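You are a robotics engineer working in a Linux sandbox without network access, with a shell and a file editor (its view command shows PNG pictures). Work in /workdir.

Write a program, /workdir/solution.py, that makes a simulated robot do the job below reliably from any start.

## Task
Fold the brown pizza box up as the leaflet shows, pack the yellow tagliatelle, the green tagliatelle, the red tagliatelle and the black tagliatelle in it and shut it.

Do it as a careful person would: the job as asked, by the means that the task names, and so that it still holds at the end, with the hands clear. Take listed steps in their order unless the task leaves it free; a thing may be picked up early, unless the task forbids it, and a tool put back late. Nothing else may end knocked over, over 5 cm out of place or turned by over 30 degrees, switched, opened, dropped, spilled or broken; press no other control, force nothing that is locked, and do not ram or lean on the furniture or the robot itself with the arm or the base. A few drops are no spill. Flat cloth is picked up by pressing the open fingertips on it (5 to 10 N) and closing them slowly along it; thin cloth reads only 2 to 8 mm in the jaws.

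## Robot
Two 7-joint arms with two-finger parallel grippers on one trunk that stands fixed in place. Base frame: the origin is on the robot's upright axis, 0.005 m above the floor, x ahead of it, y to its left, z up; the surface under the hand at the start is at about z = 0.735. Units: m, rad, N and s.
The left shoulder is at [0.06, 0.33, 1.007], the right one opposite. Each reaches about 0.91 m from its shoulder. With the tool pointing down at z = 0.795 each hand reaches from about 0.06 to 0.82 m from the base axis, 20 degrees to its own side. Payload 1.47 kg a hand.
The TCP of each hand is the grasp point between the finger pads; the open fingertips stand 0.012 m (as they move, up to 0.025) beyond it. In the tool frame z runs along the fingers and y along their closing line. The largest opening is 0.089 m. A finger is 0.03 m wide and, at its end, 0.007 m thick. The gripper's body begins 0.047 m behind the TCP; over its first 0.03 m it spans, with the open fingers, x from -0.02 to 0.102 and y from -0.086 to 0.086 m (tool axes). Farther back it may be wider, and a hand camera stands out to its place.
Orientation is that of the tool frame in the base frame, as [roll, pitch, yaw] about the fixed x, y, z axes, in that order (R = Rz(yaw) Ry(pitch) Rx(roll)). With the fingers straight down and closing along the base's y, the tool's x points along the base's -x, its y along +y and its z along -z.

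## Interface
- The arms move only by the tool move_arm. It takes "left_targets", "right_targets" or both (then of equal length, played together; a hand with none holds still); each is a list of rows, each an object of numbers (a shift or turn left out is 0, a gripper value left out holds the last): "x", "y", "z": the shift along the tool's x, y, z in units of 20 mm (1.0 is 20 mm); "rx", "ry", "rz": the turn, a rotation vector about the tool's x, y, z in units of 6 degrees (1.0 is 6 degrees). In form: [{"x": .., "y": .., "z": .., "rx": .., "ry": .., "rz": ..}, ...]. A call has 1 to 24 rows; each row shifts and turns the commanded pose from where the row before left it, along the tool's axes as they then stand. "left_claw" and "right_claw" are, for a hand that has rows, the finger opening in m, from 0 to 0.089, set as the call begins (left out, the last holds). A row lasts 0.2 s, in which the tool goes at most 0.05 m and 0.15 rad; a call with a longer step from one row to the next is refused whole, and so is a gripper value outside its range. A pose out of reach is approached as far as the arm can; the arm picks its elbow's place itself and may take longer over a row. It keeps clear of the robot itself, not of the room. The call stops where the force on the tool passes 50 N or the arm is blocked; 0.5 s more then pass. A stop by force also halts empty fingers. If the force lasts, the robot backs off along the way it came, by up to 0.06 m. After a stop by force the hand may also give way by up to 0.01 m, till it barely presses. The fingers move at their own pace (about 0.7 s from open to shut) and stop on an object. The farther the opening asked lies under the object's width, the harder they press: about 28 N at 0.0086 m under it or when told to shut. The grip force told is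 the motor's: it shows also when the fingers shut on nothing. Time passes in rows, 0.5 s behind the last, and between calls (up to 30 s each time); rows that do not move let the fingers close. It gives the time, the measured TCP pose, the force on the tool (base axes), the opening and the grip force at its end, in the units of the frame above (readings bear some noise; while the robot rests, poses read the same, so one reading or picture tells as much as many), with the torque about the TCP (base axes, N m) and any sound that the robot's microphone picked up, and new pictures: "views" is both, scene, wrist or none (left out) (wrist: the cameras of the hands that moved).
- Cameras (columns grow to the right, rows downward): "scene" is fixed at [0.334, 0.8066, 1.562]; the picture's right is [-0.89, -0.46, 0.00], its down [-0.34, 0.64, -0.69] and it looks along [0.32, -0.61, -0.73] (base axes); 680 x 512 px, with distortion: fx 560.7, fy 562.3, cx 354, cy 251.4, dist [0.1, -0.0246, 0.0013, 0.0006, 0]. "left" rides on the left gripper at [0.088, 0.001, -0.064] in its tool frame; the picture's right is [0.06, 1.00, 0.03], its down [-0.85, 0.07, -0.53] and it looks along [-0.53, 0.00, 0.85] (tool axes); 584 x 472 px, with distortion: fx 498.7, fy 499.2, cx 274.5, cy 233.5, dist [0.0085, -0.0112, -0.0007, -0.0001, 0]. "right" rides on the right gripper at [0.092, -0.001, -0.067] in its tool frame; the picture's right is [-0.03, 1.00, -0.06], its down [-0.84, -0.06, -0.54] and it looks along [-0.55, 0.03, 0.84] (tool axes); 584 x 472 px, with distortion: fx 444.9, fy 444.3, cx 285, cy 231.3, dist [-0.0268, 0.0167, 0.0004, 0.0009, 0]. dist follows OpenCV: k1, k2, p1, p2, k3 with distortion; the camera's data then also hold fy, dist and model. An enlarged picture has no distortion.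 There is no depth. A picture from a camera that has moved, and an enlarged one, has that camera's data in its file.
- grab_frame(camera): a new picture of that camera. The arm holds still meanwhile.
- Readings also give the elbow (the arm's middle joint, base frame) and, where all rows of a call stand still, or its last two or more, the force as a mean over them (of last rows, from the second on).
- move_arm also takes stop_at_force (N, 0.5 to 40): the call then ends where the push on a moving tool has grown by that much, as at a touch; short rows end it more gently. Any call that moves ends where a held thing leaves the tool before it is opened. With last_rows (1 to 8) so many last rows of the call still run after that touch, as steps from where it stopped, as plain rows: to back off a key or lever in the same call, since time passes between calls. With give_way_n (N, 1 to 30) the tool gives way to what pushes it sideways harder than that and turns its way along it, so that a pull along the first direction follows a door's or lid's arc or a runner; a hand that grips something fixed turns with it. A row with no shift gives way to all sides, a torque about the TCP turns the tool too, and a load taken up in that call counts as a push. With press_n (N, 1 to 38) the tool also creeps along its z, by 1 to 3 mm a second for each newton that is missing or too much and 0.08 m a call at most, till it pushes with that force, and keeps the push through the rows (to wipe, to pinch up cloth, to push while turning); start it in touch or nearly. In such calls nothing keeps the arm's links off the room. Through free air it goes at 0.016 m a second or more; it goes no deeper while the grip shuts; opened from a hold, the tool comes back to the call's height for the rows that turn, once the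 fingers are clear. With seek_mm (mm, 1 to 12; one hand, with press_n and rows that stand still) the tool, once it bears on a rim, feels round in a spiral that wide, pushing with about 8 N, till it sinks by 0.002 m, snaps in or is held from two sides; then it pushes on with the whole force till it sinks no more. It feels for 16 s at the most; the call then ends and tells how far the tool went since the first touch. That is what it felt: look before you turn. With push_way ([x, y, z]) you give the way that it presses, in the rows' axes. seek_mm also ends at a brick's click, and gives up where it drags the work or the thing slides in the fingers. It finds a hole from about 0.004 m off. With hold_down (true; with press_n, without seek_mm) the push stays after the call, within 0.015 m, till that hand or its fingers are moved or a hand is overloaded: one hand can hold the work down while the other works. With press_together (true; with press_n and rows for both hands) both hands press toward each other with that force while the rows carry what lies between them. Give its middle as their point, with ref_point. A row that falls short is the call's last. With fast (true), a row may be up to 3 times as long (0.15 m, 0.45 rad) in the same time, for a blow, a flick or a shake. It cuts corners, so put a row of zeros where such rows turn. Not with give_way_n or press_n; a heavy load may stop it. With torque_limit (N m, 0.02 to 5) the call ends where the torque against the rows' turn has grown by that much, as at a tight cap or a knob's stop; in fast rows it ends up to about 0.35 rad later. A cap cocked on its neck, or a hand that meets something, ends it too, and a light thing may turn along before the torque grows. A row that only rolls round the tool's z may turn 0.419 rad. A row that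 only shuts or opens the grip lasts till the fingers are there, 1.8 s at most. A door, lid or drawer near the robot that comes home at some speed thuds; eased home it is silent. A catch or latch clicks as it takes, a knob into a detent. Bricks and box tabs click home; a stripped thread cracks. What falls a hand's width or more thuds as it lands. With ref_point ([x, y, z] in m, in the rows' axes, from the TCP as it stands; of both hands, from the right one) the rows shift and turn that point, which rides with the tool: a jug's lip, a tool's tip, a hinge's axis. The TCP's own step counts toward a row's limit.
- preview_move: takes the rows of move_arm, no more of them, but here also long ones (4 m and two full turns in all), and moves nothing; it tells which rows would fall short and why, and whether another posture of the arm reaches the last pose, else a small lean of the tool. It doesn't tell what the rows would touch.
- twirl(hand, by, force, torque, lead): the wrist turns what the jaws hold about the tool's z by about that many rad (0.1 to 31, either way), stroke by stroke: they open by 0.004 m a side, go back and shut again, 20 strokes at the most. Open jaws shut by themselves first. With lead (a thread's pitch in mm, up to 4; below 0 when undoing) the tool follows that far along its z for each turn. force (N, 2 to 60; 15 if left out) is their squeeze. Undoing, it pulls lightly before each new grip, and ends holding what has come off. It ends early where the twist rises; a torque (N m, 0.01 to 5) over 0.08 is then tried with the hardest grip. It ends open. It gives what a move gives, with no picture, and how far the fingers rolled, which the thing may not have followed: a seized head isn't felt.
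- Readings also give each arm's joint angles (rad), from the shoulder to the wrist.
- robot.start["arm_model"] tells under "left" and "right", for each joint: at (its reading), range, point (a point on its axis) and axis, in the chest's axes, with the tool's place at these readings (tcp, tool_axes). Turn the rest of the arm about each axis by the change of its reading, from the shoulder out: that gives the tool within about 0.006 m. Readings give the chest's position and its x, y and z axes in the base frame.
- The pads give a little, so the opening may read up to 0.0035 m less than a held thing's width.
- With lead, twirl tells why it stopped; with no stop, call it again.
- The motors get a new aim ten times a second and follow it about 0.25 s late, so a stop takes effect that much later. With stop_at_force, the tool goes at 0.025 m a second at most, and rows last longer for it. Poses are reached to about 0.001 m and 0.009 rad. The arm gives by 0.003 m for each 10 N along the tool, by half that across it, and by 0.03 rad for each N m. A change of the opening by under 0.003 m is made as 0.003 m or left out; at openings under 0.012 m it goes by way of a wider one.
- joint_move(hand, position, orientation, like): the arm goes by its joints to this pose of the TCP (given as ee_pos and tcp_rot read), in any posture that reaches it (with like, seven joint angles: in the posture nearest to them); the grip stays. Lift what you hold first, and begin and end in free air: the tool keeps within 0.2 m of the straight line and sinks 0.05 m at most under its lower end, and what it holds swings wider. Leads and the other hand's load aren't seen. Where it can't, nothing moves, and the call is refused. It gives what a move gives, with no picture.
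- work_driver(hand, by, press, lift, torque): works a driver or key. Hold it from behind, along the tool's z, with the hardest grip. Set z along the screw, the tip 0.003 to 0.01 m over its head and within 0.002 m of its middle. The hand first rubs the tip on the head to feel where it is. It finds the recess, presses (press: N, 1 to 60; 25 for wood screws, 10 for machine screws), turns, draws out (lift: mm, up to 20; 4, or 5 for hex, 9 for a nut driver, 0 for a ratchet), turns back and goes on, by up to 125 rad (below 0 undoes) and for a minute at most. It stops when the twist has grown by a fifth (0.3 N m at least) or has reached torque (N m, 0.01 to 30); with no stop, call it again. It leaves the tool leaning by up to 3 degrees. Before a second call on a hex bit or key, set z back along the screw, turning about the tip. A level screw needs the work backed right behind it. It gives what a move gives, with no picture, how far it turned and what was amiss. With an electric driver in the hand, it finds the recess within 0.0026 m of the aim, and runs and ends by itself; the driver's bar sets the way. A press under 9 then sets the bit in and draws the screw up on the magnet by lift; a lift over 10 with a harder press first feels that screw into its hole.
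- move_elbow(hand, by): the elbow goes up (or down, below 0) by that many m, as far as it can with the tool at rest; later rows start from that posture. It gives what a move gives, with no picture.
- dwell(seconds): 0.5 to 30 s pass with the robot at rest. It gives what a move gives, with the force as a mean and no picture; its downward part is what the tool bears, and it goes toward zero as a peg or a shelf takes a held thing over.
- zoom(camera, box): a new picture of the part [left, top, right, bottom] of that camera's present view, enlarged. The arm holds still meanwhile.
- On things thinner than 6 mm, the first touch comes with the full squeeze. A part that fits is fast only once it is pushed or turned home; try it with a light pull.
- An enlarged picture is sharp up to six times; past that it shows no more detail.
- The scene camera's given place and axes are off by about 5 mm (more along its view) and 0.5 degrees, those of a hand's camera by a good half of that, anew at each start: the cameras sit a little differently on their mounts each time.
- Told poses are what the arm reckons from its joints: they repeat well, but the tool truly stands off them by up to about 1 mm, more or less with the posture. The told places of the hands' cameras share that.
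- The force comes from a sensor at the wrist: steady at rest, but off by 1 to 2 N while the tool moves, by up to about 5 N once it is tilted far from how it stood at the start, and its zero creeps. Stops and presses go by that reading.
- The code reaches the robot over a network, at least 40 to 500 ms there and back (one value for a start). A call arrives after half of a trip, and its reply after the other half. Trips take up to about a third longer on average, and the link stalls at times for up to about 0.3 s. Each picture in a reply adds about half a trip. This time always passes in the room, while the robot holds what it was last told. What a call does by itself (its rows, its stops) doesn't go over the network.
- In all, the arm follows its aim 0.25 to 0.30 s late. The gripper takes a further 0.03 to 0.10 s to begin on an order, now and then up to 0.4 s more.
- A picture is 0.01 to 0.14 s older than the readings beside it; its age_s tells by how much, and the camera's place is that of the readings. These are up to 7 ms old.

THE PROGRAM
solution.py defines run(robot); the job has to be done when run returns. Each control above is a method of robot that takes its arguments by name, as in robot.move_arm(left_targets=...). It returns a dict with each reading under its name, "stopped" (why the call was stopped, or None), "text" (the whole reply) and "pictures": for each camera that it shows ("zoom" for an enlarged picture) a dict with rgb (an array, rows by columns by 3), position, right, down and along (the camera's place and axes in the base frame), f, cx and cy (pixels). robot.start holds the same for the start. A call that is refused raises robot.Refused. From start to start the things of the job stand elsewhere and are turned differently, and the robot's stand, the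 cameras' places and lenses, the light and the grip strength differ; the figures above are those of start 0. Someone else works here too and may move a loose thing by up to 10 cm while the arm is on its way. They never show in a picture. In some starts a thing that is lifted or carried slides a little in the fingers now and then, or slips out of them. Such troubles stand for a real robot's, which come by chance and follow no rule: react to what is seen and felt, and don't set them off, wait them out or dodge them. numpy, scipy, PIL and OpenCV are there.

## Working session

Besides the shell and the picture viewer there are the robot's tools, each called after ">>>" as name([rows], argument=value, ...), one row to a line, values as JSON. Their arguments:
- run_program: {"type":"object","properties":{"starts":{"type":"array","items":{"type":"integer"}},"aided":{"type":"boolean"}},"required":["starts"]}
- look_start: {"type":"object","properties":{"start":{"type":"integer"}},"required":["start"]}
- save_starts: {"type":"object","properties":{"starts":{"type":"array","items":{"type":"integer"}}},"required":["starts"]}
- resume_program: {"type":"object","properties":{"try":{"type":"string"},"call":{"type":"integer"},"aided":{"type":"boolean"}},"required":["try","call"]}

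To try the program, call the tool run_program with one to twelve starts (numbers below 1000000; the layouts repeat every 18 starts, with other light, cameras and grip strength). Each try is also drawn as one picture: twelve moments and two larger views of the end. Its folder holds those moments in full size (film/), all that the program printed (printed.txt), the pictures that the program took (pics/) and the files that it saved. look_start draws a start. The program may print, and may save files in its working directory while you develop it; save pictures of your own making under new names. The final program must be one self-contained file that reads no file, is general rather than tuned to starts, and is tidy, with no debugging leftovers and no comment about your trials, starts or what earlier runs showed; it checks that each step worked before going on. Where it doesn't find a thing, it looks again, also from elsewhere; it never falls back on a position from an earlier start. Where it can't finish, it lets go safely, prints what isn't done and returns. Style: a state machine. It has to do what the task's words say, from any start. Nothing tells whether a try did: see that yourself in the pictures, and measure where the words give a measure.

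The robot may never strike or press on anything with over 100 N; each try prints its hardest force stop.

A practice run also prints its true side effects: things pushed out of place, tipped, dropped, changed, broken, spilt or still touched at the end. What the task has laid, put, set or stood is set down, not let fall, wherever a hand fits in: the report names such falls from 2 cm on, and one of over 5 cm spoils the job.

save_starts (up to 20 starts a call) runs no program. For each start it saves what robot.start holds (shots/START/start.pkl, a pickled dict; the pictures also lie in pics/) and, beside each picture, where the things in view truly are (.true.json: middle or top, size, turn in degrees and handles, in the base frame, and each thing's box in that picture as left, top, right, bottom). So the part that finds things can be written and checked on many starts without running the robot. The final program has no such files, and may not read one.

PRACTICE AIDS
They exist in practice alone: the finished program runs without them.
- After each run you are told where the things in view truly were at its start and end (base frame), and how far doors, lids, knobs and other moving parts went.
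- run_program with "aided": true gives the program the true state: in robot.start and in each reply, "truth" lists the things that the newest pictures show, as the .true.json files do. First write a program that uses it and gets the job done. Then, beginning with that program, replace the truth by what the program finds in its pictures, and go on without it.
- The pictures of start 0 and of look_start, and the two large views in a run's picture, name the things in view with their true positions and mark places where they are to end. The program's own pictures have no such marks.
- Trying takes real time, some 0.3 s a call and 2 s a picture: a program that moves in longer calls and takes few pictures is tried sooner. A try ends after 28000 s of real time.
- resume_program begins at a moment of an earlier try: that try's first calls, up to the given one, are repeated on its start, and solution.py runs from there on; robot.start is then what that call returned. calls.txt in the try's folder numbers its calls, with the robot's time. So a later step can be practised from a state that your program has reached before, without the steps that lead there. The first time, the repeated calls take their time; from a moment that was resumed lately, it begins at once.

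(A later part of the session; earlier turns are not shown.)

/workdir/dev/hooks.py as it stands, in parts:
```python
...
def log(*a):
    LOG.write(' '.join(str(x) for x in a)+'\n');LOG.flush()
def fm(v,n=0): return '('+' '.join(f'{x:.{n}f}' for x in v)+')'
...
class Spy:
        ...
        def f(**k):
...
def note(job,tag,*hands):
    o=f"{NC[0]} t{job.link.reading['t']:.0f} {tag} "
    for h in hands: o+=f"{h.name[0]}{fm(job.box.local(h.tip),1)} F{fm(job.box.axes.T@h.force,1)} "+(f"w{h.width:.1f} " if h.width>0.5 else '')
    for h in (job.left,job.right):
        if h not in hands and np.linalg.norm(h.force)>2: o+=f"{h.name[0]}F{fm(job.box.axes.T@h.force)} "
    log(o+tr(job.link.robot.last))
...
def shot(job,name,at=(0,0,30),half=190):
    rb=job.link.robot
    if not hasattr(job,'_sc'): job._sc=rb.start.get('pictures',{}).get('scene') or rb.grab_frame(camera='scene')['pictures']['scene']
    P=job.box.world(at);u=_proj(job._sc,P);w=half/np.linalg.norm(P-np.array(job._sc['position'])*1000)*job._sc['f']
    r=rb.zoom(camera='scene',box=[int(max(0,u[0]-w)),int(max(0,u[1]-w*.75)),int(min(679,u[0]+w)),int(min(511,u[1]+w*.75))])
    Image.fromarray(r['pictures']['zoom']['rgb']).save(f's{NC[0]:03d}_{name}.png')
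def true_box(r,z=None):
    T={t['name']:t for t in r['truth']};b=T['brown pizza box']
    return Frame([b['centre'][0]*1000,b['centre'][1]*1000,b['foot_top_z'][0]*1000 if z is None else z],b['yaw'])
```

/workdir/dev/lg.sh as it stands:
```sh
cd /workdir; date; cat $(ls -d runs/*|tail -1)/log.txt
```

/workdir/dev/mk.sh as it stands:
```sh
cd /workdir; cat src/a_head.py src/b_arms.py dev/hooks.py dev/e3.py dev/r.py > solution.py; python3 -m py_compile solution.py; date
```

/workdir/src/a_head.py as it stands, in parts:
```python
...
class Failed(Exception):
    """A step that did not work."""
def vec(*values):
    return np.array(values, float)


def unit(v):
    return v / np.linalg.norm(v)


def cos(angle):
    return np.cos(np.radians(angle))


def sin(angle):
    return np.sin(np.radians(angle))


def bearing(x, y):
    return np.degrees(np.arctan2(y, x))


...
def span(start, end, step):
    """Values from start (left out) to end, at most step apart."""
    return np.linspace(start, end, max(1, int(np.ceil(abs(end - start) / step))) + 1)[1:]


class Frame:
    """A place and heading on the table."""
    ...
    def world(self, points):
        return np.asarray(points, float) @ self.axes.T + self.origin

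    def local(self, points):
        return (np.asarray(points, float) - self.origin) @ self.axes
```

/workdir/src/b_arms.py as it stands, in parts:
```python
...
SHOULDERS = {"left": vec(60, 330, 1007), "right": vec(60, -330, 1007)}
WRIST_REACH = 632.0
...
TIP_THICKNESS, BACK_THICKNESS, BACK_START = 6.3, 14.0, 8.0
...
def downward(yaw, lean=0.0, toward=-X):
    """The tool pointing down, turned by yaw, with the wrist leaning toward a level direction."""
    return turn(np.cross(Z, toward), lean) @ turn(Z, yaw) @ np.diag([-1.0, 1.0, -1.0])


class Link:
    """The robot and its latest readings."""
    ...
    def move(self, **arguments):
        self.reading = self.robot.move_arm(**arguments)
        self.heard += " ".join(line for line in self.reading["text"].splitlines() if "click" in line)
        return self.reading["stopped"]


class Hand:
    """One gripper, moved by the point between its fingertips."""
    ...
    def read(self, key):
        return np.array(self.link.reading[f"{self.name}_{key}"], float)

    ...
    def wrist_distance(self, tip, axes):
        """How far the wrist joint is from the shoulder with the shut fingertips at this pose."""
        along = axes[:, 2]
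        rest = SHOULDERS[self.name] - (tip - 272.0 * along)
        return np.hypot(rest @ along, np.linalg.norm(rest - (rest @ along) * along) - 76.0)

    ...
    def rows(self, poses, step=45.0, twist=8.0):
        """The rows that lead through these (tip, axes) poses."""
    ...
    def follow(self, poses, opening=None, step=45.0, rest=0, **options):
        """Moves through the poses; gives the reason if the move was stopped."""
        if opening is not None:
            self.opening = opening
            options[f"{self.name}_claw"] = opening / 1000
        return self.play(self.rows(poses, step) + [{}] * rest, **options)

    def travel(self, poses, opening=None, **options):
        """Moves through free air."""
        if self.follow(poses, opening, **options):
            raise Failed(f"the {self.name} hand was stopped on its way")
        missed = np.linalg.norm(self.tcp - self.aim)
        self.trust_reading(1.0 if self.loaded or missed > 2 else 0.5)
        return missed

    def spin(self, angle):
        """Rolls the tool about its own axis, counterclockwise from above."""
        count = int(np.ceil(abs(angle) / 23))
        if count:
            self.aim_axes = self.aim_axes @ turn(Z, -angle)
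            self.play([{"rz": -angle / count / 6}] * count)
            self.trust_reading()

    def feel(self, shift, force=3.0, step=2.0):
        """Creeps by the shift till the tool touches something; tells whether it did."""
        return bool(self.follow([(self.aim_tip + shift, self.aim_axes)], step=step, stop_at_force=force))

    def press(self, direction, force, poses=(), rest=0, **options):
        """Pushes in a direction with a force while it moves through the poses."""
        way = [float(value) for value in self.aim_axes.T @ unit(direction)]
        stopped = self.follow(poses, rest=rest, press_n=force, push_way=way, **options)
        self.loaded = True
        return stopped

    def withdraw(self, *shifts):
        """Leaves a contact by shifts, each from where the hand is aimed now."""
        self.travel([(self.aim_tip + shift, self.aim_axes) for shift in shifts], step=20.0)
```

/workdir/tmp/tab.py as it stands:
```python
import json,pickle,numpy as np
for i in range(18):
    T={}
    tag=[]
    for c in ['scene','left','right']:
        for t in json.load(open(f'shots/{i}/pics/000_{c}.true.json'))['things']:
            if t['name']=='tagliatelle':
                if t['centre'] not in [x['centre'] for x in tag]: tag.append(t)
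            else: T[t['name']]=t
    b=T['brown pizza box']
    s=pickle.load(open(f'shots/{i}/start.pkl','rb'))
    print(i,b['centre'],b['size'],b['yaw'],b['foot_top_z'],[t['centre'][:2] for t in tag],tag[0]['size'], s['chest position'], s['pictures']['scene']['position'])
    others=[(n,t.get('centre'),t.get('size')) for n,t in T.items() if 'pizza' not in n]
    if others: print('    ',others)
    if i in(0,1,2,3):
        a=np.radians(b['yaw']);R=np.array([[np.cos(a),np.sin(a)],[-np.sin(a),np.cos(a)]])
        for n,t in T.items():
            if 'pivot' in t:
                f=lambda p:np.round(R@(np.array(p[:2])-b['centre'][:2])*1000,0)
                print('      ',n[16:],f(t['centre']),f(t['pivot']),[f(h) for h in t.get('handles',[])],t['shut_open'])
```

View /workdir/start0/pics/000_scene.png

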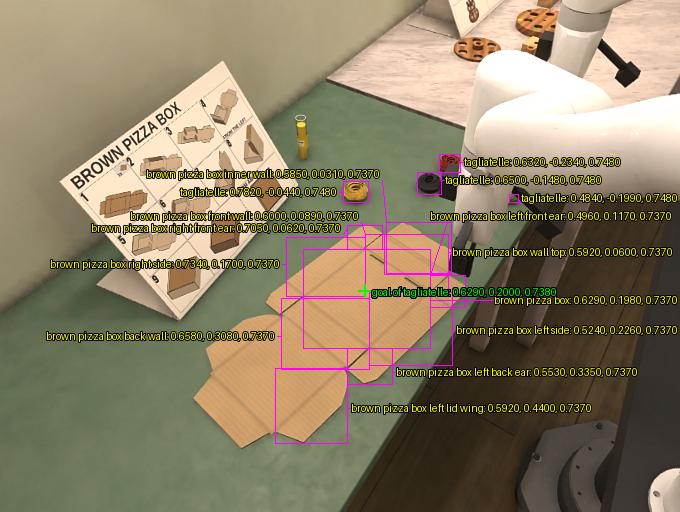

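```bash
cd /workdir && ls runs runs/012_start4 && sed -n '/^def run/,$p' runs/012_start4/*.py; cat runs/012_start4/all.txt | cut -c1-230; cat runs/013_start4/log.txt; python3 tmp/tab.py | cut -c1-200; nproc
```

```text
runs:
002_start4
003_start4
004_start13
005_start5
006_start5
007_start5
008_start5
009_start5
010_start5
011_start5
012_start4
013_start4

runs/012_start4:
all.txt
calls.txt
film
film.png
log.txt
pics
printed.txt
s042_ears.png
solution.py
def run(robot):
    s=Job(Spy(robot));L,R=s.left,s.right
    s.slide(Frame([565,270,s.box.origin[2]],4))
    s.hold(R,(0,-25),downward(-300,35,vec(-0.5,-0.87,0)),33,60)
    for sx in (1,-1):
        s.locate()
        s.pry(L,vec(81.5*sx,-20,0),sx*X,54,downward(270),42,18,80)
        s.fold(L,vec(81.5*sx,55,0),sx*X,54,downward(270),135,60)
        if sx>0: L.travel([s.pose((-148,60,80),downward(270))])
    for sx in (-1,1): s.ear(L,sx,1,downward(270),140)
    L.travel([s.pose((0,200,120),downward(270))])
    shot(s,'ears')
1 move_arm t2.9 r[12] (681 108 846) F(-0.4 0.2 -0.5) w0 q(0.7 1.3 -0.4 0.4 0.3 1.3 -2.6) box(610 265 740)29 right hand out of reach, approached as far as the arm can: row 10 (row 10: the arm is stretched; short by 0.01 m and 0.0 r
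2 move_arm t4.1 r[2] (685 111 798) F(0.0 0.0 -0.4) w0 q(0.7 1.4 -0.4 0.4 0.3 1.2 -2.5) box(610 265 740)29 right hand out of reach, approached as far as the arm can: row 2 (row 2: the arm is stretched; short by 0.024 m and 0.0 rad)
3 move_arm t6.7 r[10] (685 111 768) F(0.8 -0.7 2.5) w0 q(0.7 1.5 -0.4 0.3 0.3 1.2 -2.5) box(610 265 740)29 
4 move_arm t9.1 l[9] (523 462 771) F(0.5 -0.1 0.1) w0 q(1.8 -0.8 -2.0 2.1 -0.9 0.9 -2.8) box(610 266 740)29 
5 move_arm t11.8 l[10] (523 462 766) F(-2.8 0.4 6.6) w0 q(1.8 -0.8 -2.0 2.1 -1.0 0.9 -2.8) box(610 266 740)29 
6 move_arm t13.2 l[4] (535 472 766) F(-2.3 -1.3 6.6) w0 q(1.8 -0.8 -2.1 2.1 -1.0 0.9 -2.8) r[4] (654 105 768) F(2.8 0.4 4.7) w0 q(0.9 1.1 -0.4 1.0 0.3 0.9 -2.6) box(602 266 740)24 
7 move_arm t15.8 l[10] (569 486 766) F(-2.0 -0.2 6.3) w0 q(1.9 -0.9 -2.1 1.9 -1.0 1.0 -2.8) r[10] (569 97 768) F(2.9 0.5 5.5) w0 q(1.1 0.9 -0.5 1.5 0.3 0.7 -2.5) box(579 266 740)11 
8 move_arm t17.2 l[4] (569 486 833) F(0.0 0.3 0.0) w0 q(1.9 -0.8 -2.0 1.9 -0.8 1.1 -2.9) box(578 266 740)11 
9 move_arm t18.7 r[4] (567 96 834) F(-0.1 -0.1 -0.7) w0 q(1.1 0.7 -0.5 1.5 0.3 0.8 -2.5) box(578 265 740)10 
10 move_arm t21.9 r[13] (567 97 834) F(0.3 -0.4 -0.2) w0 q(1.5 1.2 -1.3 1.4 1.1 1.1 2.1) box(578 265 740)10 
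11 move_arm t23.9 r[6] (577 226 775) F(0.0 -0.3 -0.2) w0 q(1.3 1.2 -0.9 1.3 1.7 0.8 1.9) box(578 265 740)10 
12 move_arm t26.5 r[10] (581 229 769) F(-9.8 -7.9 32.6) w0 q(1.3 1.2 -0.9 1.3 1.7 0.8 1.8) box(581 268 740)11 
13 move_arm t28.1 l[1] (569 486 844) F(0.0 0.0 -0.2) w0 q(1.8 -0.8 -1.9 1.9 -0.8 1.1 -2.9) box(581 268 740)11 
14 move_arm t31.4 l[13] (570 485 843) F(0.0 0.1 0.0) w0 q(2.4 -0.4 -2.6 1.9 -0.3 0.9 1.7) box(582 269 740)11 
15 move_arm t33.7 l[8] (731 276 770) F(0.2 -0.1 -0.1) w0 q(2.8 -1.1 -2.5 1.2 -0.7 1.1 2.1) box(582 269 740)10 
16 move_arm t35.6 l[5] (731 277 763) F(0.7 0.2 1.0) w0 q(2.8 -1.1 -2.5 1.2 -0.7 1.1 2.1) box(582 269 740)10 stopped in row 5 (left hand): F
17 move_arm t37.6 l[9] (724 275 763) F(1.5 -0.3 0.3) w0 q(2.8 -1.1 -2.4 1.2 -0.7 1.1 2.2) box(582 269 740)10 stopped in row 8 (left hand): F
18 move_arm t38.5 l[1] (723 275 764) F(8.4 -0.4 -0.2) w0 q(2.8 -1.0 -2.4 1.3 -0.7 1.1 2.2) box(582 269 740)10 Rs=2 
19 move_arm t39.7 l[14] (721 276 770) F(0.0 0.0 1.5) w0 q(2.8 -1.0 -2.4 1.3 -0.7 1.0 2.2) box(579 269 740)11 stops so far: 1, the hardest at 50 N stopped in row 4 (right hand): the force on the tool passed its limit at 50 N (the r
20 move_arm t41.8 l[3] (757 284 791) F(-0.1 0.0 -0.1) w0 q(2.9 -1.1 -2.4 1.0 -0.7 1.2 2.1) box(579 269 740)11 stops so far: 1, the hardest at 50 N
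21 move_arm t43.2 l[3] (725 351 765) F(0.4 -0.3 0.2) w0 q(2.7 -1.1 -2.4 1.2 -0.7 1.1 2.1) box(579 269 740)11 stops so far: 1, the hardest at 50 N
22 move_arm t47.3 l[17] (628 334 796) F(0.1 -0.1 0.1) w0 q(2.4 -0.7 -2.3 1.8 -0.7 0.9 2.2) box(579 269 740)11 stops so far: 1, the hardest at 50 N
23 move_arm t49.9 l[9] (699 347 841) F(0.0 0.2 0.3) w0 q(2.6 -0.9 -2.4 1.4 -0.6 1.2 2.1) box(579 269 740)11 stops so far: 1, the hardest at 50 N
24 move_arm t52.2 l[7] (424 298 842) F(0.0 -0.1 0.1) w0 q(2.1 0.3 -2.0 2.6 0.4 0.7 1.5) box(579 269 740)11 stops so far: 1, the hardest at 50 N
25 move_arm t53.6 l[4] (437 220 768) F(0.0 0.4 -0.3) w0 q(1.4 0.3 -1.0 2.5 0.6 0.5 1.6) box(579 269 740)11 stops so far: 1, the hardest at 50 N
26 move_arm t55.2 l[5] (437 221 760) F(0.2 0.0 -0.1) w0 q(1.3 0.4 -1.0 2.5 0.6 0.5 1.6) box(579 269 740)11 stops so far: 1, the hardest at 50 N
27 move_arm t56.1 l[1] (437 221 763) F(0.0 -0.1 -0.1) w0 q(1.4 0.3 -1.0 2.5 0.6 0.5 1.6) box(579 269 740)11 stops so far: 1, the hardest at 50 N
28 move_arm t58.2 l[9] (447 222 765) F(1.0 0.2 3.8) w0 q(1.3 0.4 -1.0 2.5 0.6 0.5 1.6) box(579 269 740)11 stops so far: 1, the hardest at 50 N stopped in row 8 (left hand): F
29 move_arm t59.0 l[1] (450 223 765) F(-3.0 -1.2 5.2) w0 q(1.3 0.4 -1.0 2.5 0.6 0.6 1.6) box(580 269 741)11 Ls=-2 stops so far: 1, the hardest at 50 N
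30 move_arm t62.5 l[14] (494 231 781) F(-16.6 -2.7 -2.0) w0 q(1.2 0.4 -1.0 2.3 0.6 0.7 1.5) box(581 268 740)12 stops so far: 1, the hardest at 50 N
31 move_arm t64.5 l[3] (467 226 805) F(0.2 0.0 0.1) w0 q(1.4 0.3 -1.1 2.4 0.4 0.7 1.7) box(581 269 740)12 stops so far: 1, the hardest at 50 N
32 move_arm t65.9 l[3] (413 293 765) F(0.0 -0.1 0.1) w0 q(1.3 0.2 -1.1 2.7 0.4 0.4 1.6) box(582 269 740)12 stops so far: 1, the hardest at 50 N
33 move_arm t70.0 l[17] (511 312 796) F(0.2 0.1 -0.2) w0 q(1.0 0.4 -1.0 2.3 0.5 0.7 1.4) box(582 269 740)12 stops so far: 1, the hardest at 50 N
34 move_arm t72.5 l[9] (440 298 841) F(0.0 -0.1 -0.3) w0 q(1.3 -0.2 -1.2 2.5 -0.3 0.7 2.1) box(582 269 740)12 stops so far: 1, the hardest at 50 N
35 move_arm t74.2 l[5] (428 363 795) F(0.2 0.1 -0.3) w0 q(1.5 -0.2 -1.7 2.6 -0.3 0.6 1.9) box(582 269 740)12 stops so far: 1, the hardest at 50 N
36 move_arm t78.2 l[17] (517 324 796) F(0.1 0.2 -0.1) w0 q(2.2 -0.4 -2.1 2.3 -0.6 0.7 2.2) box(582 270 740)12 stops so far: 1, the hardest at 50 N
37 move_arm t80.1 l[6] (494 372 848) F(-0.1 -0.2 -0.2) w0 q(1.8 -0.2 -1.9 2.3 -0.3 0.8 1.9) box(582 270 740)12 stops so far: 1, the hardest at 50 N
38 move_arm t82.1 l[7] (684 412 795) F(0.5 -0.3 0.2) w0 q(2.4 -0.9 -2.3 1.5 -0.7 1.1 2.0) box(583 270 740)12 stops so far: 1, the hardest at 50 N
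39 move_arm t86.1 l[17] (617 343 796) F(0.1 -0.1 -0.2) w0 q(2.4 -0.7 -2.3 1.8 -0.7 0.9 2.2) box(583 270 740)12 stops so far: 1, the hardest at 50 N
40 move_arm t88.0 l[6] (618 396 849) F(0.1 0.0 -0.1) w0 q(2.3 -0.6 -2.2 1.8 -0.6 1.0 2.0) box(583 270 740)12 stops so far: 1, the hardest at 50 N
41 move_arm t89.2 l[3] (540 465 883) F(-0.4 0.0 -0.5) w0 q(1.8 -0.4 -2.0 2.0 -0.4 1.0 1.8) box(583 271 740)12 stops so far: 1, the hardest at 50 N
42 zoom tNone box(583 271 740)12 3.72 times; it has an f, cx and cy of its own
0 t38 start l(140.7 -18.5 0.0) F(1.4 -0.6 0.3) r(-0.5 -26.9 10.7) F(-9.0 -5.3 32.3) box(582 269 740)10 
[1.326, 1.234, -0.909, 1.26, 1.672, 0.801, 1.827] 572.3317996310478
1 t39 press l(139.8 -18.5 1.8) F(7.4 -1.4 -0.2) r(-0.6 -26.9 10.7) F(-9.6 -5.6 32.4) box(582 269 740)10 Rs=2 
2 t40 pried l(138.6 -18.5 5.5) F(15.0 -1.8 -0.2) r(-0.6 -26.8 10.7) F(-9.8 -5.6 32.6) box(582 269 740)11 Rs=6 
3 t41 pried l(137.6 -17.6 8.8) F(16.6 -1.9 0.0) r(-0.8 -26.5 10.7) F(-10.3 -5.7 32.5) box(581 269 740)11 Rs=10 
4 t42 pried l(136.8 -16.8 12.2) F(16.5 -1.9 0.1) r(-1.0 -26.3 10.7) F(-10.1 -5.2 32.4) box(581 269 740)11 Rs=13 
5 t43 pried l(135.5 -16.7 15.5) F(16.4 -1.0 0.7) r(-0.7 -26.2 10.7) F(-10.5 -5.4 32.7) box(581 269 740)11 Rs=17 
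6 t44 pried l(134.7 -16.4 18.6) F(15.8 -0.2 1.5) r(-0.7 -26.2 10.7) F(-10.3 -5.3 32.5) box(581 269 740)11 Rs=21 
7 t45 pried l(133.0 -16.7 22.7) F(14.8 0.0 2.5) r(-0.7 -26.2 10.7) F(-10.1 -5.0 32.4) box(581 269 740)11 Rs=26 
0 [0.629, 0.198, 0.737] [0.163, 0.173, 0.003] -15.0 [0.735, 0.738] [[0.782, -0.044], [0.484, -0.199], [0.632, -0.234], [0.65, -0.148]] [0.054, 0.052, 0.025] [0.0, 0.0002, 1.007] [0.334  0.8066 1.562 ]
       left side [-109.   -0.] [-82.  -0.] [] [90.0, 0.0]
       left front ear [-108. -113.] [-108.  -83.] [array([ -97., -136.])] [90.0, 0.0]
       left back ear [-109.  113.] [-109.   83.] [array([-98., 135.])] [90.0, 0.0]
       front wall [   0. -113.] [  0. -87.] [] [90.0, 0.0]
       wall top [  -0. -143.] [   0. -140.] [] [90.0, 0.0]
       back wall [ -0. 114.] [-0. 87.] [] [90.0, 0.0]
       inner wall [   1. -173.] [  -0. -146.] [array([   0., -190.])] [90.0, 0.0]
       left lid wing [-98. 224.] [-78. 221.] [array([-114.,  237.])] [90.0, 0.0]
       right side [109.   0.] [82.  0.] [] [90.0, 0.0]
       right front ear [ 109. -112.] [109. -83.] [array([ 104., -135.])] [90.0, 0.0]
1 [0.544, 0.11, 0.744] [0.163, 0.173, 0.003] 20.0 [0.742, 0.745] [[0.538, -0.153], [0.704, -0.163], [0.55, -0.369], [0.63, -0.305]] [0.05, 0.049, 0.025] [0.0001, -0.0002, 1.007] [0.2084 0.7812 1.4024]
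     [('chilli oil bottle', [0.596, -0.53, 0.843], [0.05, 0.05, 0.202])]
       left side [-109.    0.] [-82.   0.] [] [90.0, 0.0]
       left front ear [-109. -112.] [-110.  -82.] [array([ -98., -135.])] [90.0, 0.0]
       left back ear [-108.  113.] [-109.   83.] [array([-98., 136.])] [90.0, 0.0]
       front wall [  -1. -114.] [ -1. -87.] [] [90.0, 0.0]
       back wall [  1. 113.] [ 0. 86.] [] [90.0, 0.0]
       wall top [  -1. -143.] [  -1. -140.] [] [90.0, 0.0]
       inner wall [  -1. -173.] [  -1. -146.] [array([  -1., -191.])] [90.0, 0.0]
       left lid wing [-97. 225.] [-76. 221.] [array([-113.,  238.])] [90.0, 0.0]
       right side [108.  -1.] [81. -1.] [] [90.0, 0.0]
2 [0.604, 0.055, 0.75] [0.163, 0.173, 0.003] -28.0 [0.749, 0.752] [[0.722, -0.119], [0.499, -0.39], [0.536, -0.2], [0.79, -0.236]] [0.052, 0.05, 0.026] [0.0001, -0.0, 1.007] [0.0941 1.1817 2.0285]
     [('pink salt vial', [0.499, -0.513, 0.804], [0.024, 0.024, 0.11])]
       left side [-107.   -0.] [-81.  -0.] [] [90.0, 0.0]
       left front ear [-108. -113.] [-108.  -84.] [array([ -97., -135.])] [90.0, 0.0]
       left back ear [-108.  113.] [-109.   83.] [array([-98., 135.])] [90.0, 0.0]
       front wall [   1. -114.] [  1. -87.] [] [90.0, 0.0]
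       wall top [   0. -144.] [   1. -140.] [] [90.0, 0.0]
       inner wall [   0. -173.] [   1. -147.] [array([   1., -191.])] [90.0, 0.0]
       back wall [ -0. 113.] [ 1. 86.] [] [90.0, 0.0]
       right side [109.   0.] [82. -1.] [] [90.0, 0.0]
       right front ear [ 108. -112.] [109. -84.] [array([ 104., -135.])] [90.0, 0.0]
3 [0.606, 0.094, 0.743] [0.163, 0.173, 0.003] 16.0 [0.742, 0.745] [[0.729, -0.275], [0.605, -0.296], [0.68, -0.174], [0.537, -0.193]] [0.05, 0.048, 0.027] [-0.0, -0.0001, 1.0072] [0.4331 0.5838 1.6477
     [('herb oil bottle', [0.674, -0.41, 0.842], [0.05, 0.05, 0.202])]
       left back ear [-110.  112.] [-110.   82.] [array([-99., 134.])] [90.0, 0.0]
       left side [-109.   -1.] [-83.  -1.] [] [90.0, 0.0]
       back wall [ -1. 113.] [-1. 87.] [] [90.0, 0.0]
       left lid wing [-100.  223.] [-79. 220.] [array([-116.,  236.])] [90.0, 0.0]
       left front ear [-108. -114.] [-108.  -84.] [array([ -97., -136.])] [90.0, 0.0]
       lid [ -2. 221.] [ -2. 139.] [] [90.0, 0.0]
       front wall [   1. -114.] [ -0. -87.] [] [90.0, 0.0]
       right back ear [106. 113.] [107.  84.] [array([102., 136.])] [90.0, 0.0]
       wall top [   0. -144.] [   1. -140.] [] [90.0, 0.0]
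4 [0.61, 0.265, 0.74] [0.163, 0.173, 0.003] 29.0 [0.739, 0.742] [[0.6, -0.186], [0.681, -0.094], [0.57, 0.007], [0.799, -0.108]] [0.048, 0.046, 0.026] [-0.0001, 0.0, 1.007] [0.2042 0.9075 1.3834]
     [('yellow salt vial', [0.68, -0.29, 0.794], [0.024, 0.024, 0.11])]
5 [0.506, 0.111, 0.743] [0.163, 0.173, 0.003] 4.0 [0.741, 0.744] [[0.606, -0.122], [0.66, -0.338], [0.719, -0.097], [0.727, -0.189]] [0.048, 0.047, 0.027] [-0.0001, 0.0001, 1.0068] [0.3223 1.1162 1.54
6 [0.558, 0.108, 0.738] [0.163, 0.173, 0.003] 11.0 [0.736, 0.739] [[0.506, -0.27], [0.435, -0.095], [0.491, -0.141], [0.674, -0.159]] [0.049, 0.048, 0.024] [-0.0001, -0.0, 1.007] [ 0.1791 -0.4149  1.6
     [('tumbler', [0.491, -0.45, 0.782], [0.08, 0.078, 0.092])]
7 [0.502, 0.117, 0.736] [0.163, 0.173, 0.003] 21.0 [0.734, 0.737] [[0.445, -0.412], [0.543, -0.268], [0.523, -0.202], [0.42, -0.135]] [0.054, 0.052, 0.025] [-0.0001, -0.0, 1.0069] [-0.1338  0.8338  1.
     [('black salt vial', [0.587, -0.449, 0.789], [0.024, 0.024, 0.11]), ('red salt vial', [0.484, -0.547, 0.789], [0.024, 0.024, 0.11])]
8 [0.529, 0.171, 0.736] [0.163, 0.173, 0.003] 4.0 [0.735, 0.738] [[0.634, -0.276], [0.815, -0.207], [0.73, -0.077], [0.64, -0.145]] [0.048, 0.047, 0.026] [-0.0001, 0.0001, 1.007] [0.3019 0.6638 1.6853
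9 [0.561, 0.304, 0.74] [0.163, 0.173, 0.003] 2.0 [0.739, 0.742] [[0.597, -0.017], [0.477, -0.046], [0.697, 0.016], [0.673, -0.109]] [0.047, 0.046, 0.027] [-0.0001, 0.0, 1.0069] [0.1722 1.2398 1.5992]
10 [0.612, 0.286, 0.732] [0.163, 0.173, 0.003] -24.0 [0.73, 0.733] [[0.633, -0.011], [0.677, -0.101], [0.563, -0.182], [0.533, -0.071]] [0.055, 0.054, 0.027] [0.0001, -0.0, 1.0071] [0.3255 0.9227 1.40
11 [0.609, 0.142, 0.739] [0.163, 0.173, 0.003] -5.0 [0.737, 0.74] [[0.625, -0.232], [0.746, -0.169], [0.788, -0.299], [0.795, -0.066]] [0.051, 0.05, 0.025] [-0.0001, 0.0001, 1.007] [0.5425 0.6113 1.65
12 [0.527, 0.175, 0.738] [0.163, 0.173, 0.003] 4.0 [0.737, 0.74] [[0.588, -0.089], [0.505, -0.147], [0.557, -0.298], [0.728, 0.0]] [0.048, 0.047, 0.025] [-0.0, 0.0002, 1.0071] [0.1696 0.6904 1.5168]
     [('white salt vial', [0.519, -0.471, 0.792], [0.024, 0.024, 0.11])]
13 [0.556, 0.299, 0.743] [0.163, 0.173, 0.003] 1.0 [0.741, 0.744] [[0.55, -0.087], [0.575, 0.04], [0.45, 0.061], [0.671, -0.085]] [0.048, 0.047, 0.025] [-0.0001, 0.0, 1.0069] [0.09   0.8251 1.3908]
14 [0.545, 0.279, 0.74] [0.163, 0.173, 0.003] 17.0 [0.739, 0.742] [[0.546, -0.053], [0.831, -0.01], [0.653, -0.02], [0.464, -0.07]] [0.051, 0.05, 0.027] [0.0, -0.0002, 1.0067] [0.1287 1.2091 1.6867]
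15 [0.525, 0.303, 0.739] [0.163, 0.173, 0.003] 6.0 [0.737, 0.74] [[0.514, -0.179], [0.712, -0.034], [0.561, -0.047], [0.445, -0.035]] [0.055, 0.053, 0.026] [-0.0001, 0.0002, 1.007] [ 0.4131 -0.5742  1
     [('yellow salt vial', [0.69, -0.13, 0.792], [0.024, 0.024, 0.11])]
16 [0.562, 0.093, 0.734] [0.163, 0.173, 0.003] 34.0 [0.733, 0.736] [[0.489, -0.112], [0.506, -0.223], [0.582, -0.138], [0.673, -0.242]] [0.052, 0.051, 0.028] [-0.0002, 0.0001, 1.0071] [0.2724 0.7762 1
17 [0.629, 0.185, 0.731] [0.163, 0.173, 0.003] 11.0 [0.73, 0.733] [[0.577, -0.23], [0.589, -0.071], [0.736, -0.131], [0.654, -0.106]] [0.049, 0.048, 0.026] [-0.0, 0.0, 1.0069] [0.4049 0.825  1.4266]
     [('tumbler', [0.854, -0.27, 0.776], [0.08, 0.078, 0.092])]
2
```

```bash
cd /workdir && cat > dev/e4.py <<'EOF'
CARD=3.0
def swing(length,a,depth=4.5):
    """fingertip (outward, up) from the hinge's foot"""
    d=depth*np.clip((a-10)/35,0,1)
    r=length if a<=90 else length-d
    return vec(r*cos(a)+1.5*sin(a),1.5+r*sin(a)-1.5*cos(a)-(d if a<=90 else 0))
class Job:
    def __init__(s,robot):
        s.link=Link(robot);s.left=Hand(s.link,'left');s.right=Hand(s.link,'right');s.box=true_box(robot.start)
    def locate(s): s.box=true_box(s.link.robot.last,s.box.origin[2])
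    def pose(s,p,axes): return s.box.world(p),s.box.axes@axes
    def yaw_of(s,hand,axes):
        a=bearing(axes[1,1]-axes[0,0],-axes[0,1]-axes[1,0])
        return (a+35)%360-35 if hand is s.left else (a-35)%360-325
    def hover(s,hand,p,axes,height,opening=0):
        tip,A=s.pose(p,axes);top=s.box.origin[2]+height
        here=hand.aim_tip;d=s.yaw_of(hand,A)-s.yaw_of(hand,hand.aim_axes)
        up=[(vec(*here[:2],top),hand.aim_axes)] if here[2]<top-3 else []
        if abs(d)>50:
            if up: hand.travel(up);up=[]
            hand.spin(d)
        m=hand.travel(up+[(vec(*tip[:2],max(top,tip[2])),A),(tip,A)],opening)
        if m>2: hand.travel([(tip,A)])
    def reaching(s,hand,points,yaw,toward,least=0):
        for lean in range(least,50,2):
            axes=downward(yaw,lean,toward)
            if all(hand.wrist_distance(*s.pose(p,axes))<WRIST_REACH for p in points): break
        return axes
    def hold(s,hand,xy,axes,force,height=80):
        low=16*abs(axes[2,0])+TIP_THICKNESS*abs(axes[2,1])
        s.hover(hand,vec(*xy,CARD+low+5),axes,height)
        zero=hand.force
        hand.press(-Z,force*0.7,rest=6,hold_down=True);note(s,'hold',hand)
        side=(hand.force-zero)*[1,1,0]
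        hand.press(-Z,force,[(hand.aim_tip+side/0.7/4,hand.aim_axes)],rest=4,hold_down=True);note(s,'hold',hand)
    def let_go(s,hand):
        hand.withdraw(15*Z,30*Z,70*Z);note(s,'letgo',hand)
    def bite(s,hand,edge,out,axes,force,height=70):
        """loads the flat edge; returns the unloaded tip and interference"""
        s.hover(hand,edge+(TIP_THICKNESS+7)*out+5*Z,axes,height)
        O=s.box.axes@out;zero=hand.force
        if not hand.feel(-9*Z): log('overhang')
        note(s,'table',hand)
        ok=hand.feel(-16*O-0.3*Z,5);note(s,f'edge {ok}',hand)
        for _ in range(4):
            lack=force-(hand.force-zero)@O
            if lack<2: break
            hand.follow([(hand.aim_tip-O*lack/3.5,hand.aim_axes)],rest=1);note(s,'load',hand)
        hand.loaded=True
        return hand.aim_tip,(hand.tip-hand.aim_tip)@O
    def fold(s,hand,hinge,out,length,axes,angle,rest,force=19,height=70):
        start,inter=s.bite(hand,hinge+length*out,out,axes,force,height);log('inter',inter)
        O=s.box.axes@out;A=hand.aim_axes;low=s.box.origin[2]-start[2]
        def at(a,more=0):
            c=swing(length,a);k=np.clip((a-18)/27,0,1)
            return start+(c[0]-length+k*0.65*inter+more)*O+(c[1]+k*low)*Z,A
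        for part in (span(0,14,3.5),span(14,28,3.5),span(28,45,5),span(45,90,8),span(90,angle,8)):
            hand.follow([at(a) for a in part]);note(s,f'fold {part[-1]}',hand)
        p,A=at(rest,12)
        hand.travel([at(a) for a in span(angle,rest,14)]+[(p,A),(p+30*Z,A)]);note(s,'rest',hand)
    def ear(s,hand,sx,sy,axes,angle):
        def at(e,more=0,z=32):
            d=vec(-sin(e)*sx,cos(e)*sy,0);m=vec(cos(e)*sx,sin(e)*sy,0)
            return vec(88*sx,83*sy,z)+38*d+(17+more)*m
        s.hover(hand,at(0,25),axes,85)
        hand.follow([s.pose(at(e),axes) for e in [0,*span(0,60,12)]],step=12);note(s,'ear60',hand)
        hand.follow([s.pose(at(e),axes) for e in span(60,angle,12)],step=12);note(s,'ear',hand)
        hand.travel([s.pose(at(e),axes) for e in span(angle,60,20)]+[s.pose(at(60,0,85),axes)]);note(s,'rest',hand)
EOF
cat > dev/r.py <<'EOF'
def run(robot):
    s=Job(Spy(robot));L,R=s.left,s.right
    s.hover(L,vec(0,150,150),downward(270),150)
    s.hold(R,(0,-20),downward(-300,35,vec(-0.3,-0.95,0)),32,60)
    for sx in (1,-1):
        s.locate()
        s.fold(L,vec(81.5*sx,20,0),sx*X,54,downward(270),130,60,19,80)
    s.locate()
    for sx in (-1,1): s.ear(L,sx,1,downward(270),140)
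    s.let_go(R)
    s.hold(R,(0,-175),downward(-300,35,vec(-0.3,-0.95,0)),25,60)
    s.locate()
    for sx in (1,-1): s.ear(L,sx,-1,downward(270),140)
    L.travel([s.pose((0,200,120),downward(270))])
    shot(s,'ears')
EOF
sed -i 's/e3.py/e4.py/' dev/mk.sh; sh dev/mk.sh
```

```text
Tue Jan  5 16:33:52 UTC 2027
```

>>> run_program(starts=[5], aided=true)

```text
start 5: the program ran to its end; ended at 99 s after 54 calls; force stops 0; side effects: gift box inner is still touched; picture: runs/014_start5/film.png
truly, at the start (base frame, m): brown pizza box middle [0.506, 0.111, 0.743], turned 4.0 degrees; tagliatelle middle [0.606, -0.122, 0.755], turned -168.0 degrees; brown pizza box inside top [0.506, 0.113, 0.744], turned 4.0 degrees; tagliatelle middle [0.66, -0.338, 0.755], turned 7.0 degrees; tagliatelle middle [0.719, -0.097, 0.755], turned 76.0 degrees; tagliatelle middle [0.727, -0.189, 0.755], turned -147.0 degrees; brown pizza box right back ear middle [0.605, 0.231, 0.743], turned to 0.0 degrees (shut 90.0, open 0.0); brown pizza box back wall middle [0.497, 0.224, 0.743], turned to -0.0 degrees (shut 90.0, open 0.0); brown pizza box right side middle [0.614, 0.119, 0.743], turned to -0.0 degrees (shut 90.0, open 0.0); brown pizza box right lid wing middle [0.586, 0.342, 0.743], turned to 0.0 degrees (shut 90.0, open 0.0); brown pizza box lid middle [0.489, 0.332, 0.743], turned to 0.0 degrees (shut 90.0, open 0.0); brown pizza box left back ear middle [0.389, 0.215, 0.743], turned to 0.0 degrees (shut 90.0, open 0.0); brown pizza box left side middle [0.398, 0.103, 0.743], turned to -0.0 degrees (shut 90.0, open 0.0); brown pizza box right front ear middle [0.622, 0.007, 0.743], turned to -0.0 degrees (shut 90.0, open 0.0); brown pizza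 box inner wall middle [0.519, -0.061, 0.743], turned to -0.0 degrees (shut 90.0, open 0.0); brown pizza box left lid wing middle [0.391, 0.327, 0.743], turned to 0.0 degrees (shut 90.0, open 0.0)
truly, at the end (base frame, m): brown pizza box middle [0.505, 0.112, 0.743], turned 6.0 degrees; tagliatelle middle [0.606, -0.122, 0.755], turned -168.0 degrees; brown pizza box inside top [0.505, 0.114, 0.744], turned 6.0 degrees; tagliatelle middle [0.719, -0.097, 0.755], turned 76.0 degrees; tagliatelle middle [0.727, -0.189, 0.755], turned -147.0 degrees; brown pizza box inner wall middle [0.522, -0.059, 0.743], turned to 0.0 degrees (shut 90.0, open 0.0); brown pizza box wall top middle [0.519, -0.03, 0.743], turned to -0.0 degrees (shut 90.0, open 0.0); brown pizza box front wall middle [0.516, 0.0, 0.743], turned to -0.0 degrees (shut 90.0, open 0.0); brown pizza box left front ear middle [0.409, -0.01, 0.743], turned to 0.0 degrees (shut 90.0, open 0.0); brown pizza box right front ear middle [0.623, 0.011, 0.745], turned to -0.0 degrees (shut 90.0, open 0.0); brown pizza box lid middle [0.484, 0.333, 0.743], turned to 0.0 degrees (shut 90.0, open 0.0); brown pizza box back wall middle [0.494, 0.225, 0.743], turned to -0.0 degrees (shut 90.0, open 0.0); brown pizza box left lid wing middle [0.386, 0.327, 0.743], turned to 0.0 degrees (shut 90.0, open 0.0); brown pizza box right lid wing middle [0.581, 0.346, 0.743], turned to 0.0 degrees (shut 90.0, open 0.0); brown pizza box lid flap middle [0.474, 0.436, 0.743], turned to 0.0 degrees (shut 90.0, open 0.0); brown pizza box left back ear middle [0.387, 0.214, 0.743], turned to 0.0 degrees (shut 90.0, open 0.0)
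truly, parts that move: brown pizza box right back ear turns from 90 (shut) to 0 (open) degrees: 0 at the start, 0 to 0 on the way, 0 at the end; brown pizza box back wall turns from 90 (shut) to 0 (open) degrees: -0 at the start, -0 to -0 on the way, -0 at the end; brown pizza box right side turns from 90 (shut) to 0 (open) degrees: -0 at the start, -0 to 14.3 on the way, 4.7 at the end; brown pizza box right lid wing turns from 90 (shut) to 0 (open) degrees: 0 at the start, 0 to 0 on the way, 0 at the end; brown pizza box lid turns from 90 (shut) to 0 (open) degrees: 0 at the start, 0 to 0 on the way, 0 at the end; brown pizza box left back ear turns from 90 (shut) to 0 (open) degrees: 0 at the start, 0 to 0 on the way, 0 at the end; brown pizza box left side turns from 90 (shut) to 0 (open) degrees: -0 at the start, -0 to -0 on the way, 0 at the end; brown pizza box right front ear turns from 90 (shut) to 0 (open) degrees: -0 at the start, -0 to -0 on the way, -0 at the end
```

```bash
sh /workdir/dev/lg.sh
```

```text
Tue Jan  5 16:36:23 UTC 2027
5 t12 hold r(-0.4 -18.9 11.7) F(-3.6 -4.2 15.3) box(507 112 743)4 
6 t14 hold r(-0.4 -18.9 11.7) F(-6.5 -6.5 30.9) box(507 112 743)4 
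8 t19 table l(148.6 19.9 0.3) F(0.1 0.3 1.0) rF(-7 -6 32) box(507 113 743)4 
9 t21 edge True l(141.6 19.9 0.3) F(1.2 -0.2 0.2) rF(-7 -6 32) box(507 113 743)4 
10 t22 load l(140.4 20.1 2.0) F(9.0 -1.4 -1.0) rF(-7 -7 32) box(507 113 743)4 Rs=2 
11 t23 load l(139.9 20.8 2.4) F(11.4 -1.1 -1.0) rF(-7 -6 32) box(507 113 743)5 Rs=2 
12 t24 load l(138.1 22.3 3.0) F(12.1 0.7 -0.1) rF(-8 -6 32) box(506 113 743)5 Rs=3 
13 t25 load l(137.5 23.2 3.2) F(13.7 0.7 -0.3) rF(-8 -5 33) box(505 113 743)5 Rs=3 
inter 7.829102272255313
14 t26 fold 14.0 l(135.5 23.9 13.5) F(13.3 1.1 -2.8) rF(-8 -5 32) box(505 114 743)6 Rs=14 
15 t28 fold 28.0 l(124.9 19.8 23.0) F(-0.1 0.2 0.0) rF(-8 -5 32) box(505 114 743)6 Rs=5 
16 t30 fold 45.0 l(119.3 19.6 32.7) F(0.2 0.7 -0.5) rF(-8 -5 32) box(505 114 743)6 Rs=5 
17 t32 fold 90.0 l(81.7 19.1 50.6) F(0.0 0.2 -0.3) rF(-8 -5 32) box(505 114 743)6 Rs=5 
18 t34 fold 130.0 l(49.6 19.2 39.8) F(0.1 0.3 -0.2) rF(-8 -5 32) box(505 114 743)6 Rs=5 
19 t36 rest l(120.0 19.0 72.2) F(0.1 0.2 0.0) rF(-8 -5 32) box(505 114 743)6 Rs=5 
overhang
21 t40 table l(-148.3 19.0 -4.4) F(0.0 0.3 -0.3) rF(-7 -4 31) box(505 114 743)6 Rs=5 
22 t42 edge True l(-147.8 19.1 -3.7) F(-1.7 -0.0 -0.8) rF(-7 -4 32) box(505 114 743)6 Rs=5 
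23 t43 load l(-147.6 19.2 -3.7) F(-9.4 1.0 4.4) rF(-7 -4 31) box(505 114 743)6 Rs=5 
24 t44 load l(-147.4 19.3 -3.7) F(-14.5 0.6 7.0) rF(-7 -4 31) box(505 114 743)6 Rs=5 
25 t45 load l(-147.4 19.2 -3.9) F(-17.0 2.2 9.3) rF(-7 -4 31) box(505 114 743)6 Rs=5 
26 t46 load l(-147.4 19.2 -3.9) F(-16.7 2.6 8.8) rF(-6 -4 31) box(505 114 743)6 Rs=5 
inter 9.203119920996349
27 t47 fold 14.0 l(-137.3 19.1 8.3) F(-0.3 0.1 -0.5) rF(-7 -4 31) box(505 114 743)6 Rs=5 
28 t49 fold 28.0 l(-135.2 19.6 21.1) F(0.1 0.1 -0.9) rF(-7 -3 31) box(505 114 743)6 Rs=5 
29 t50 fold 45.0 l(-129.5 19.4 34.4) F(-0.0 -0.1 -0.3) rF(-7 -4 31) box(505 114 743)6 Rs=5 
30 t52 fold 90.0 l(-92.3 19.2 51.0) F(0.9 0.1 -0.3) rF(-7 -4 32) box(505 114 743)6 Rs=5 
31 t54 fold 130.0 l(-60.5 19.6 40.7) F(0.2 0.4 -0.1) rF(-7 -3 31) box(505 114 743)6 Rs=5 
32 t56 rest l(-132.2 18.6 72.1) F(-0.3 -0.3 -0.4) rF(-7 -4 32) box(506 114 743)6 Rs=5 
34 t60 ear60 l(-62.8 116.5 32.1) F(0.1 0.4 -0.4) rF(-6 -3 30) box(506 114 743)6 Rs=5 
35 t62 ear l(-50.3 64.3 32.6) F(-0.1 0.1 -0.8) rF(-6 -3 31) box(506 114 743)6 Rs=5 
36 t64 rest l(-63.8 116.4 85.0) F(0.1 0.3 -0.7) rF(-6 -4 31) box(506 114 743)6 Rs=5 
38 t69 ear60 l(64.4 117.3 33.1) F(0.0 0.4 -0.6) rF(-6 -3 31) box(506 114 743)6 Rs=5 
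39 t71 ear l(51.5 65.7 32.2) F(-0.1 0.2 -0.4) rF(-6 -3 31) box(506 114 743)6 Rs=5 
40 t73 rest l(64.2 117.2 85.9) F(0.0 0.1 -0.6) rF(-6 -3 31) box(506 114 743)6 Rs=5 
41 t74 letgo r(-5.1 -24.3 60.1) F(1.0 -0.3 -0.6) box(504 112 743)5 Rs=5 
43 t78 hold r(1.5 -173.9 11.6) F(-3.9 -2.2 13.1) box(505 112 743)6 Rs=5 
44 t80 hold r(1.6 -173.9 11.6) F(-6.6 -2.0 24.9) box(505 112 743)6 Rs=5 
46 t85 ear60 l(63.0 -117.5 31.1) F(-0.2 0.3 -0.2) rF(-6 -2 25) box(505 112 743)6 Rs=5 
47 t87 ear l(49.8 -65.9 31.5) F(-0.4 0.3 -0.5) rF(-7 -2 25) box(505 112 743)6 Rs=5 
48 t89 rest l(62.8 -117.3 84.2) F(-0.0 0.5 -0.5) rF(-6 -2 24) box(505 112 743)6 Rs=5 
50 t93 ear60 l(-63.0 -116.4 31.5) F(-0.1 0.1 -0.8) rF(-6 -2 25) box(505 112 743)6 Rs=5 
51 t95 ear l(-49.8 -64.6 31.2) F(0.1 0.5 -0.3) rF(-6 -2 25) box(505 112 743)6 Rs=5 
52 t97 rest l(-63.2 -116.1 84.3) F(0.2 0.6 -0.6) rF(-6 -2 25) box(505 112 743)6 Rs=5 
```

```bash
cd /workdir && python3 - <<'EOF'
import re
s=open('dev/e4.py').read()
a=s.index("    def hold(");b=s.index("    def let_go")
s=s[:a]+'''    def hold(s,hand,xy,axes,force,height=80):
        low=16*abs(axes[2,0])+TIP_THICKNESS*abs(axes[2,1])
        s.hover(hand,vec(*xy,CARD+low+4),axes,height)
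        home=unit((SHOULDERS[hand.name]-hand.tip)*[1,1,0])
        hand.press(-Z+0.15*home,force,rest=12,hold_down=True);note(s,'hold',hand)
'''+s[b:]
a=s.index("    def bite(");b=s.index("    def ear")
s=s[:a]+'''    def bite(s,hand,edge,out,axes,force,height=70,half=16):
        """loads the flat edge; returns the unloaded tip and interference"""
        s.hover(hand,edge+(half+6)*out+5*Z,axes,height)
        O=s.box.axes@out;zero=hand.force
        if not hand.feel(-12*Z): log('overhang')
        note(s,'table',hand)
        ok=hand.feel(-16*O-1.0*Z,5);note(s,f'edge {ok}',hand)
        for _ in range(4):
            lack=force-(hand.force-zero)@O
            if lack<2: break
            hand.follow([(hand.aim_tip-O*lack/2.8,hand.aim_axes)],rest=1);note(s,'load',hand)
        hand.loaded=True
        return hand.aim_tip,(hand.tip-hand.aim_tip)@O
    def fold(s,hand,hinge,out,length,axes,angle,rest,force=19,height=70,aside=vec(0,0,0)):
        start,inter=s.bite(hand,hinge+length*out,out,axes,force,height);log('inter',inter,fm(s.box.local(start),1))
        O=s.box.axes@out;A=hand.aim_axes;low=s.box.origin[2]-start[2]
        def at(a,more=0):
            c=swing(length,a,8);k=np.clip((a-25)/30,0,1)
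            return start+(c[0]-length+k*0.7*inter+more)*O+(c[1]+k*low)*Z+s.box.axes@aside*np.clip((a-50)/40,0,1),A
        for part in (span(0,7,3.5),span(7,14,3.5),span(14,21,3.5),span(21,28,3.5),span(28,45,5),span(45,90,8),span(90,angle,8)):
            hand.follow([at(a) for a in part]);note(s,f'fold {part[-1]}',hand)
            if np.linalg.norm(hand.force)<1.5: raise Failed('lost')
        p,A=at(rest,12)
        hand.travel([at(a) for a in span(angle,rest,14)]+[(p,A),(p+30*Z,A)]);note(s,'rest',hand)
    def slide(s,goal):
        L,R=s.left,s.right
        pl,pr=vec(20,215,0),vec(20,-172,0)
        home=s.box.axes.T@unit((SHOULDERS['right']-s.box.world(pr))*[1,1,0])
        ar=s.reaching(R,[pr-10*Z,s.box.local(goal.world(pr-10*Z))],-s.box.yaw-20,home)
        s.hold(R,pr[:2],ar,11);s.hold(L,pl[:2],downward(20-s.box.yaw),11)
        ll,lr=s.box.local(L.aim_tip),s.box.local(R.aim_tip)
        n=14
        fs=[Frame(s.box.origin+(goal.origin-s.box.origin)*k,s.box.yaw+(goal.yaw-s.box.yaw)*k) for k in span(0,1,1/n)]
        s.link.move(left_targets=L.rows([(f.world(ll),L.aim_axes) for f in fs]),right_targets=R.rows([(f.world(lr),R.aim_axes) for f in fs]));note(s,'slid',L,R)
        s.let_go(L);s.let_go(R);s.locate()
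'''+s[b:]
s=s.replace("d=depth*np.clip((a-10)/35,0,1)","d=depth*np.clip((a-25)/30,0,1)")
open('dev/e4.py','w').write(s)
EOF
cat > dev/r.py <<'EOF'
def run(robot):
    s=Job(Spy(robot));L,R=s.left,s.right
    try:
        s.slide(Frame(s.box.world((-35,20,0)),s.box.yaw))
        s.hold(R,(0,-20),downward(0,35,-Y),33,60)
        for sx in (1,-1):
            s.locate()
            s.fold(L,vec(81.5*sx,-20,0),sx*X,54,downward(0),130,60,20,130,45*Y)
            L.travel([s.pose((130*sx,60,130),downward(0)),s.pose((-160,60,130),downward(0))])
        s.locate()
        for sx in (-1,1): s.ear(L,sx,1,downward(0),140)
        L.travel([s.pose((0,200,120),downward(0))])
    except Failed as e: log(e)
    shot(s,'ears')
EOF
sh dev/mk.sh
```

```text
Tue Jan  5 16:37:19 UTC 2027
```

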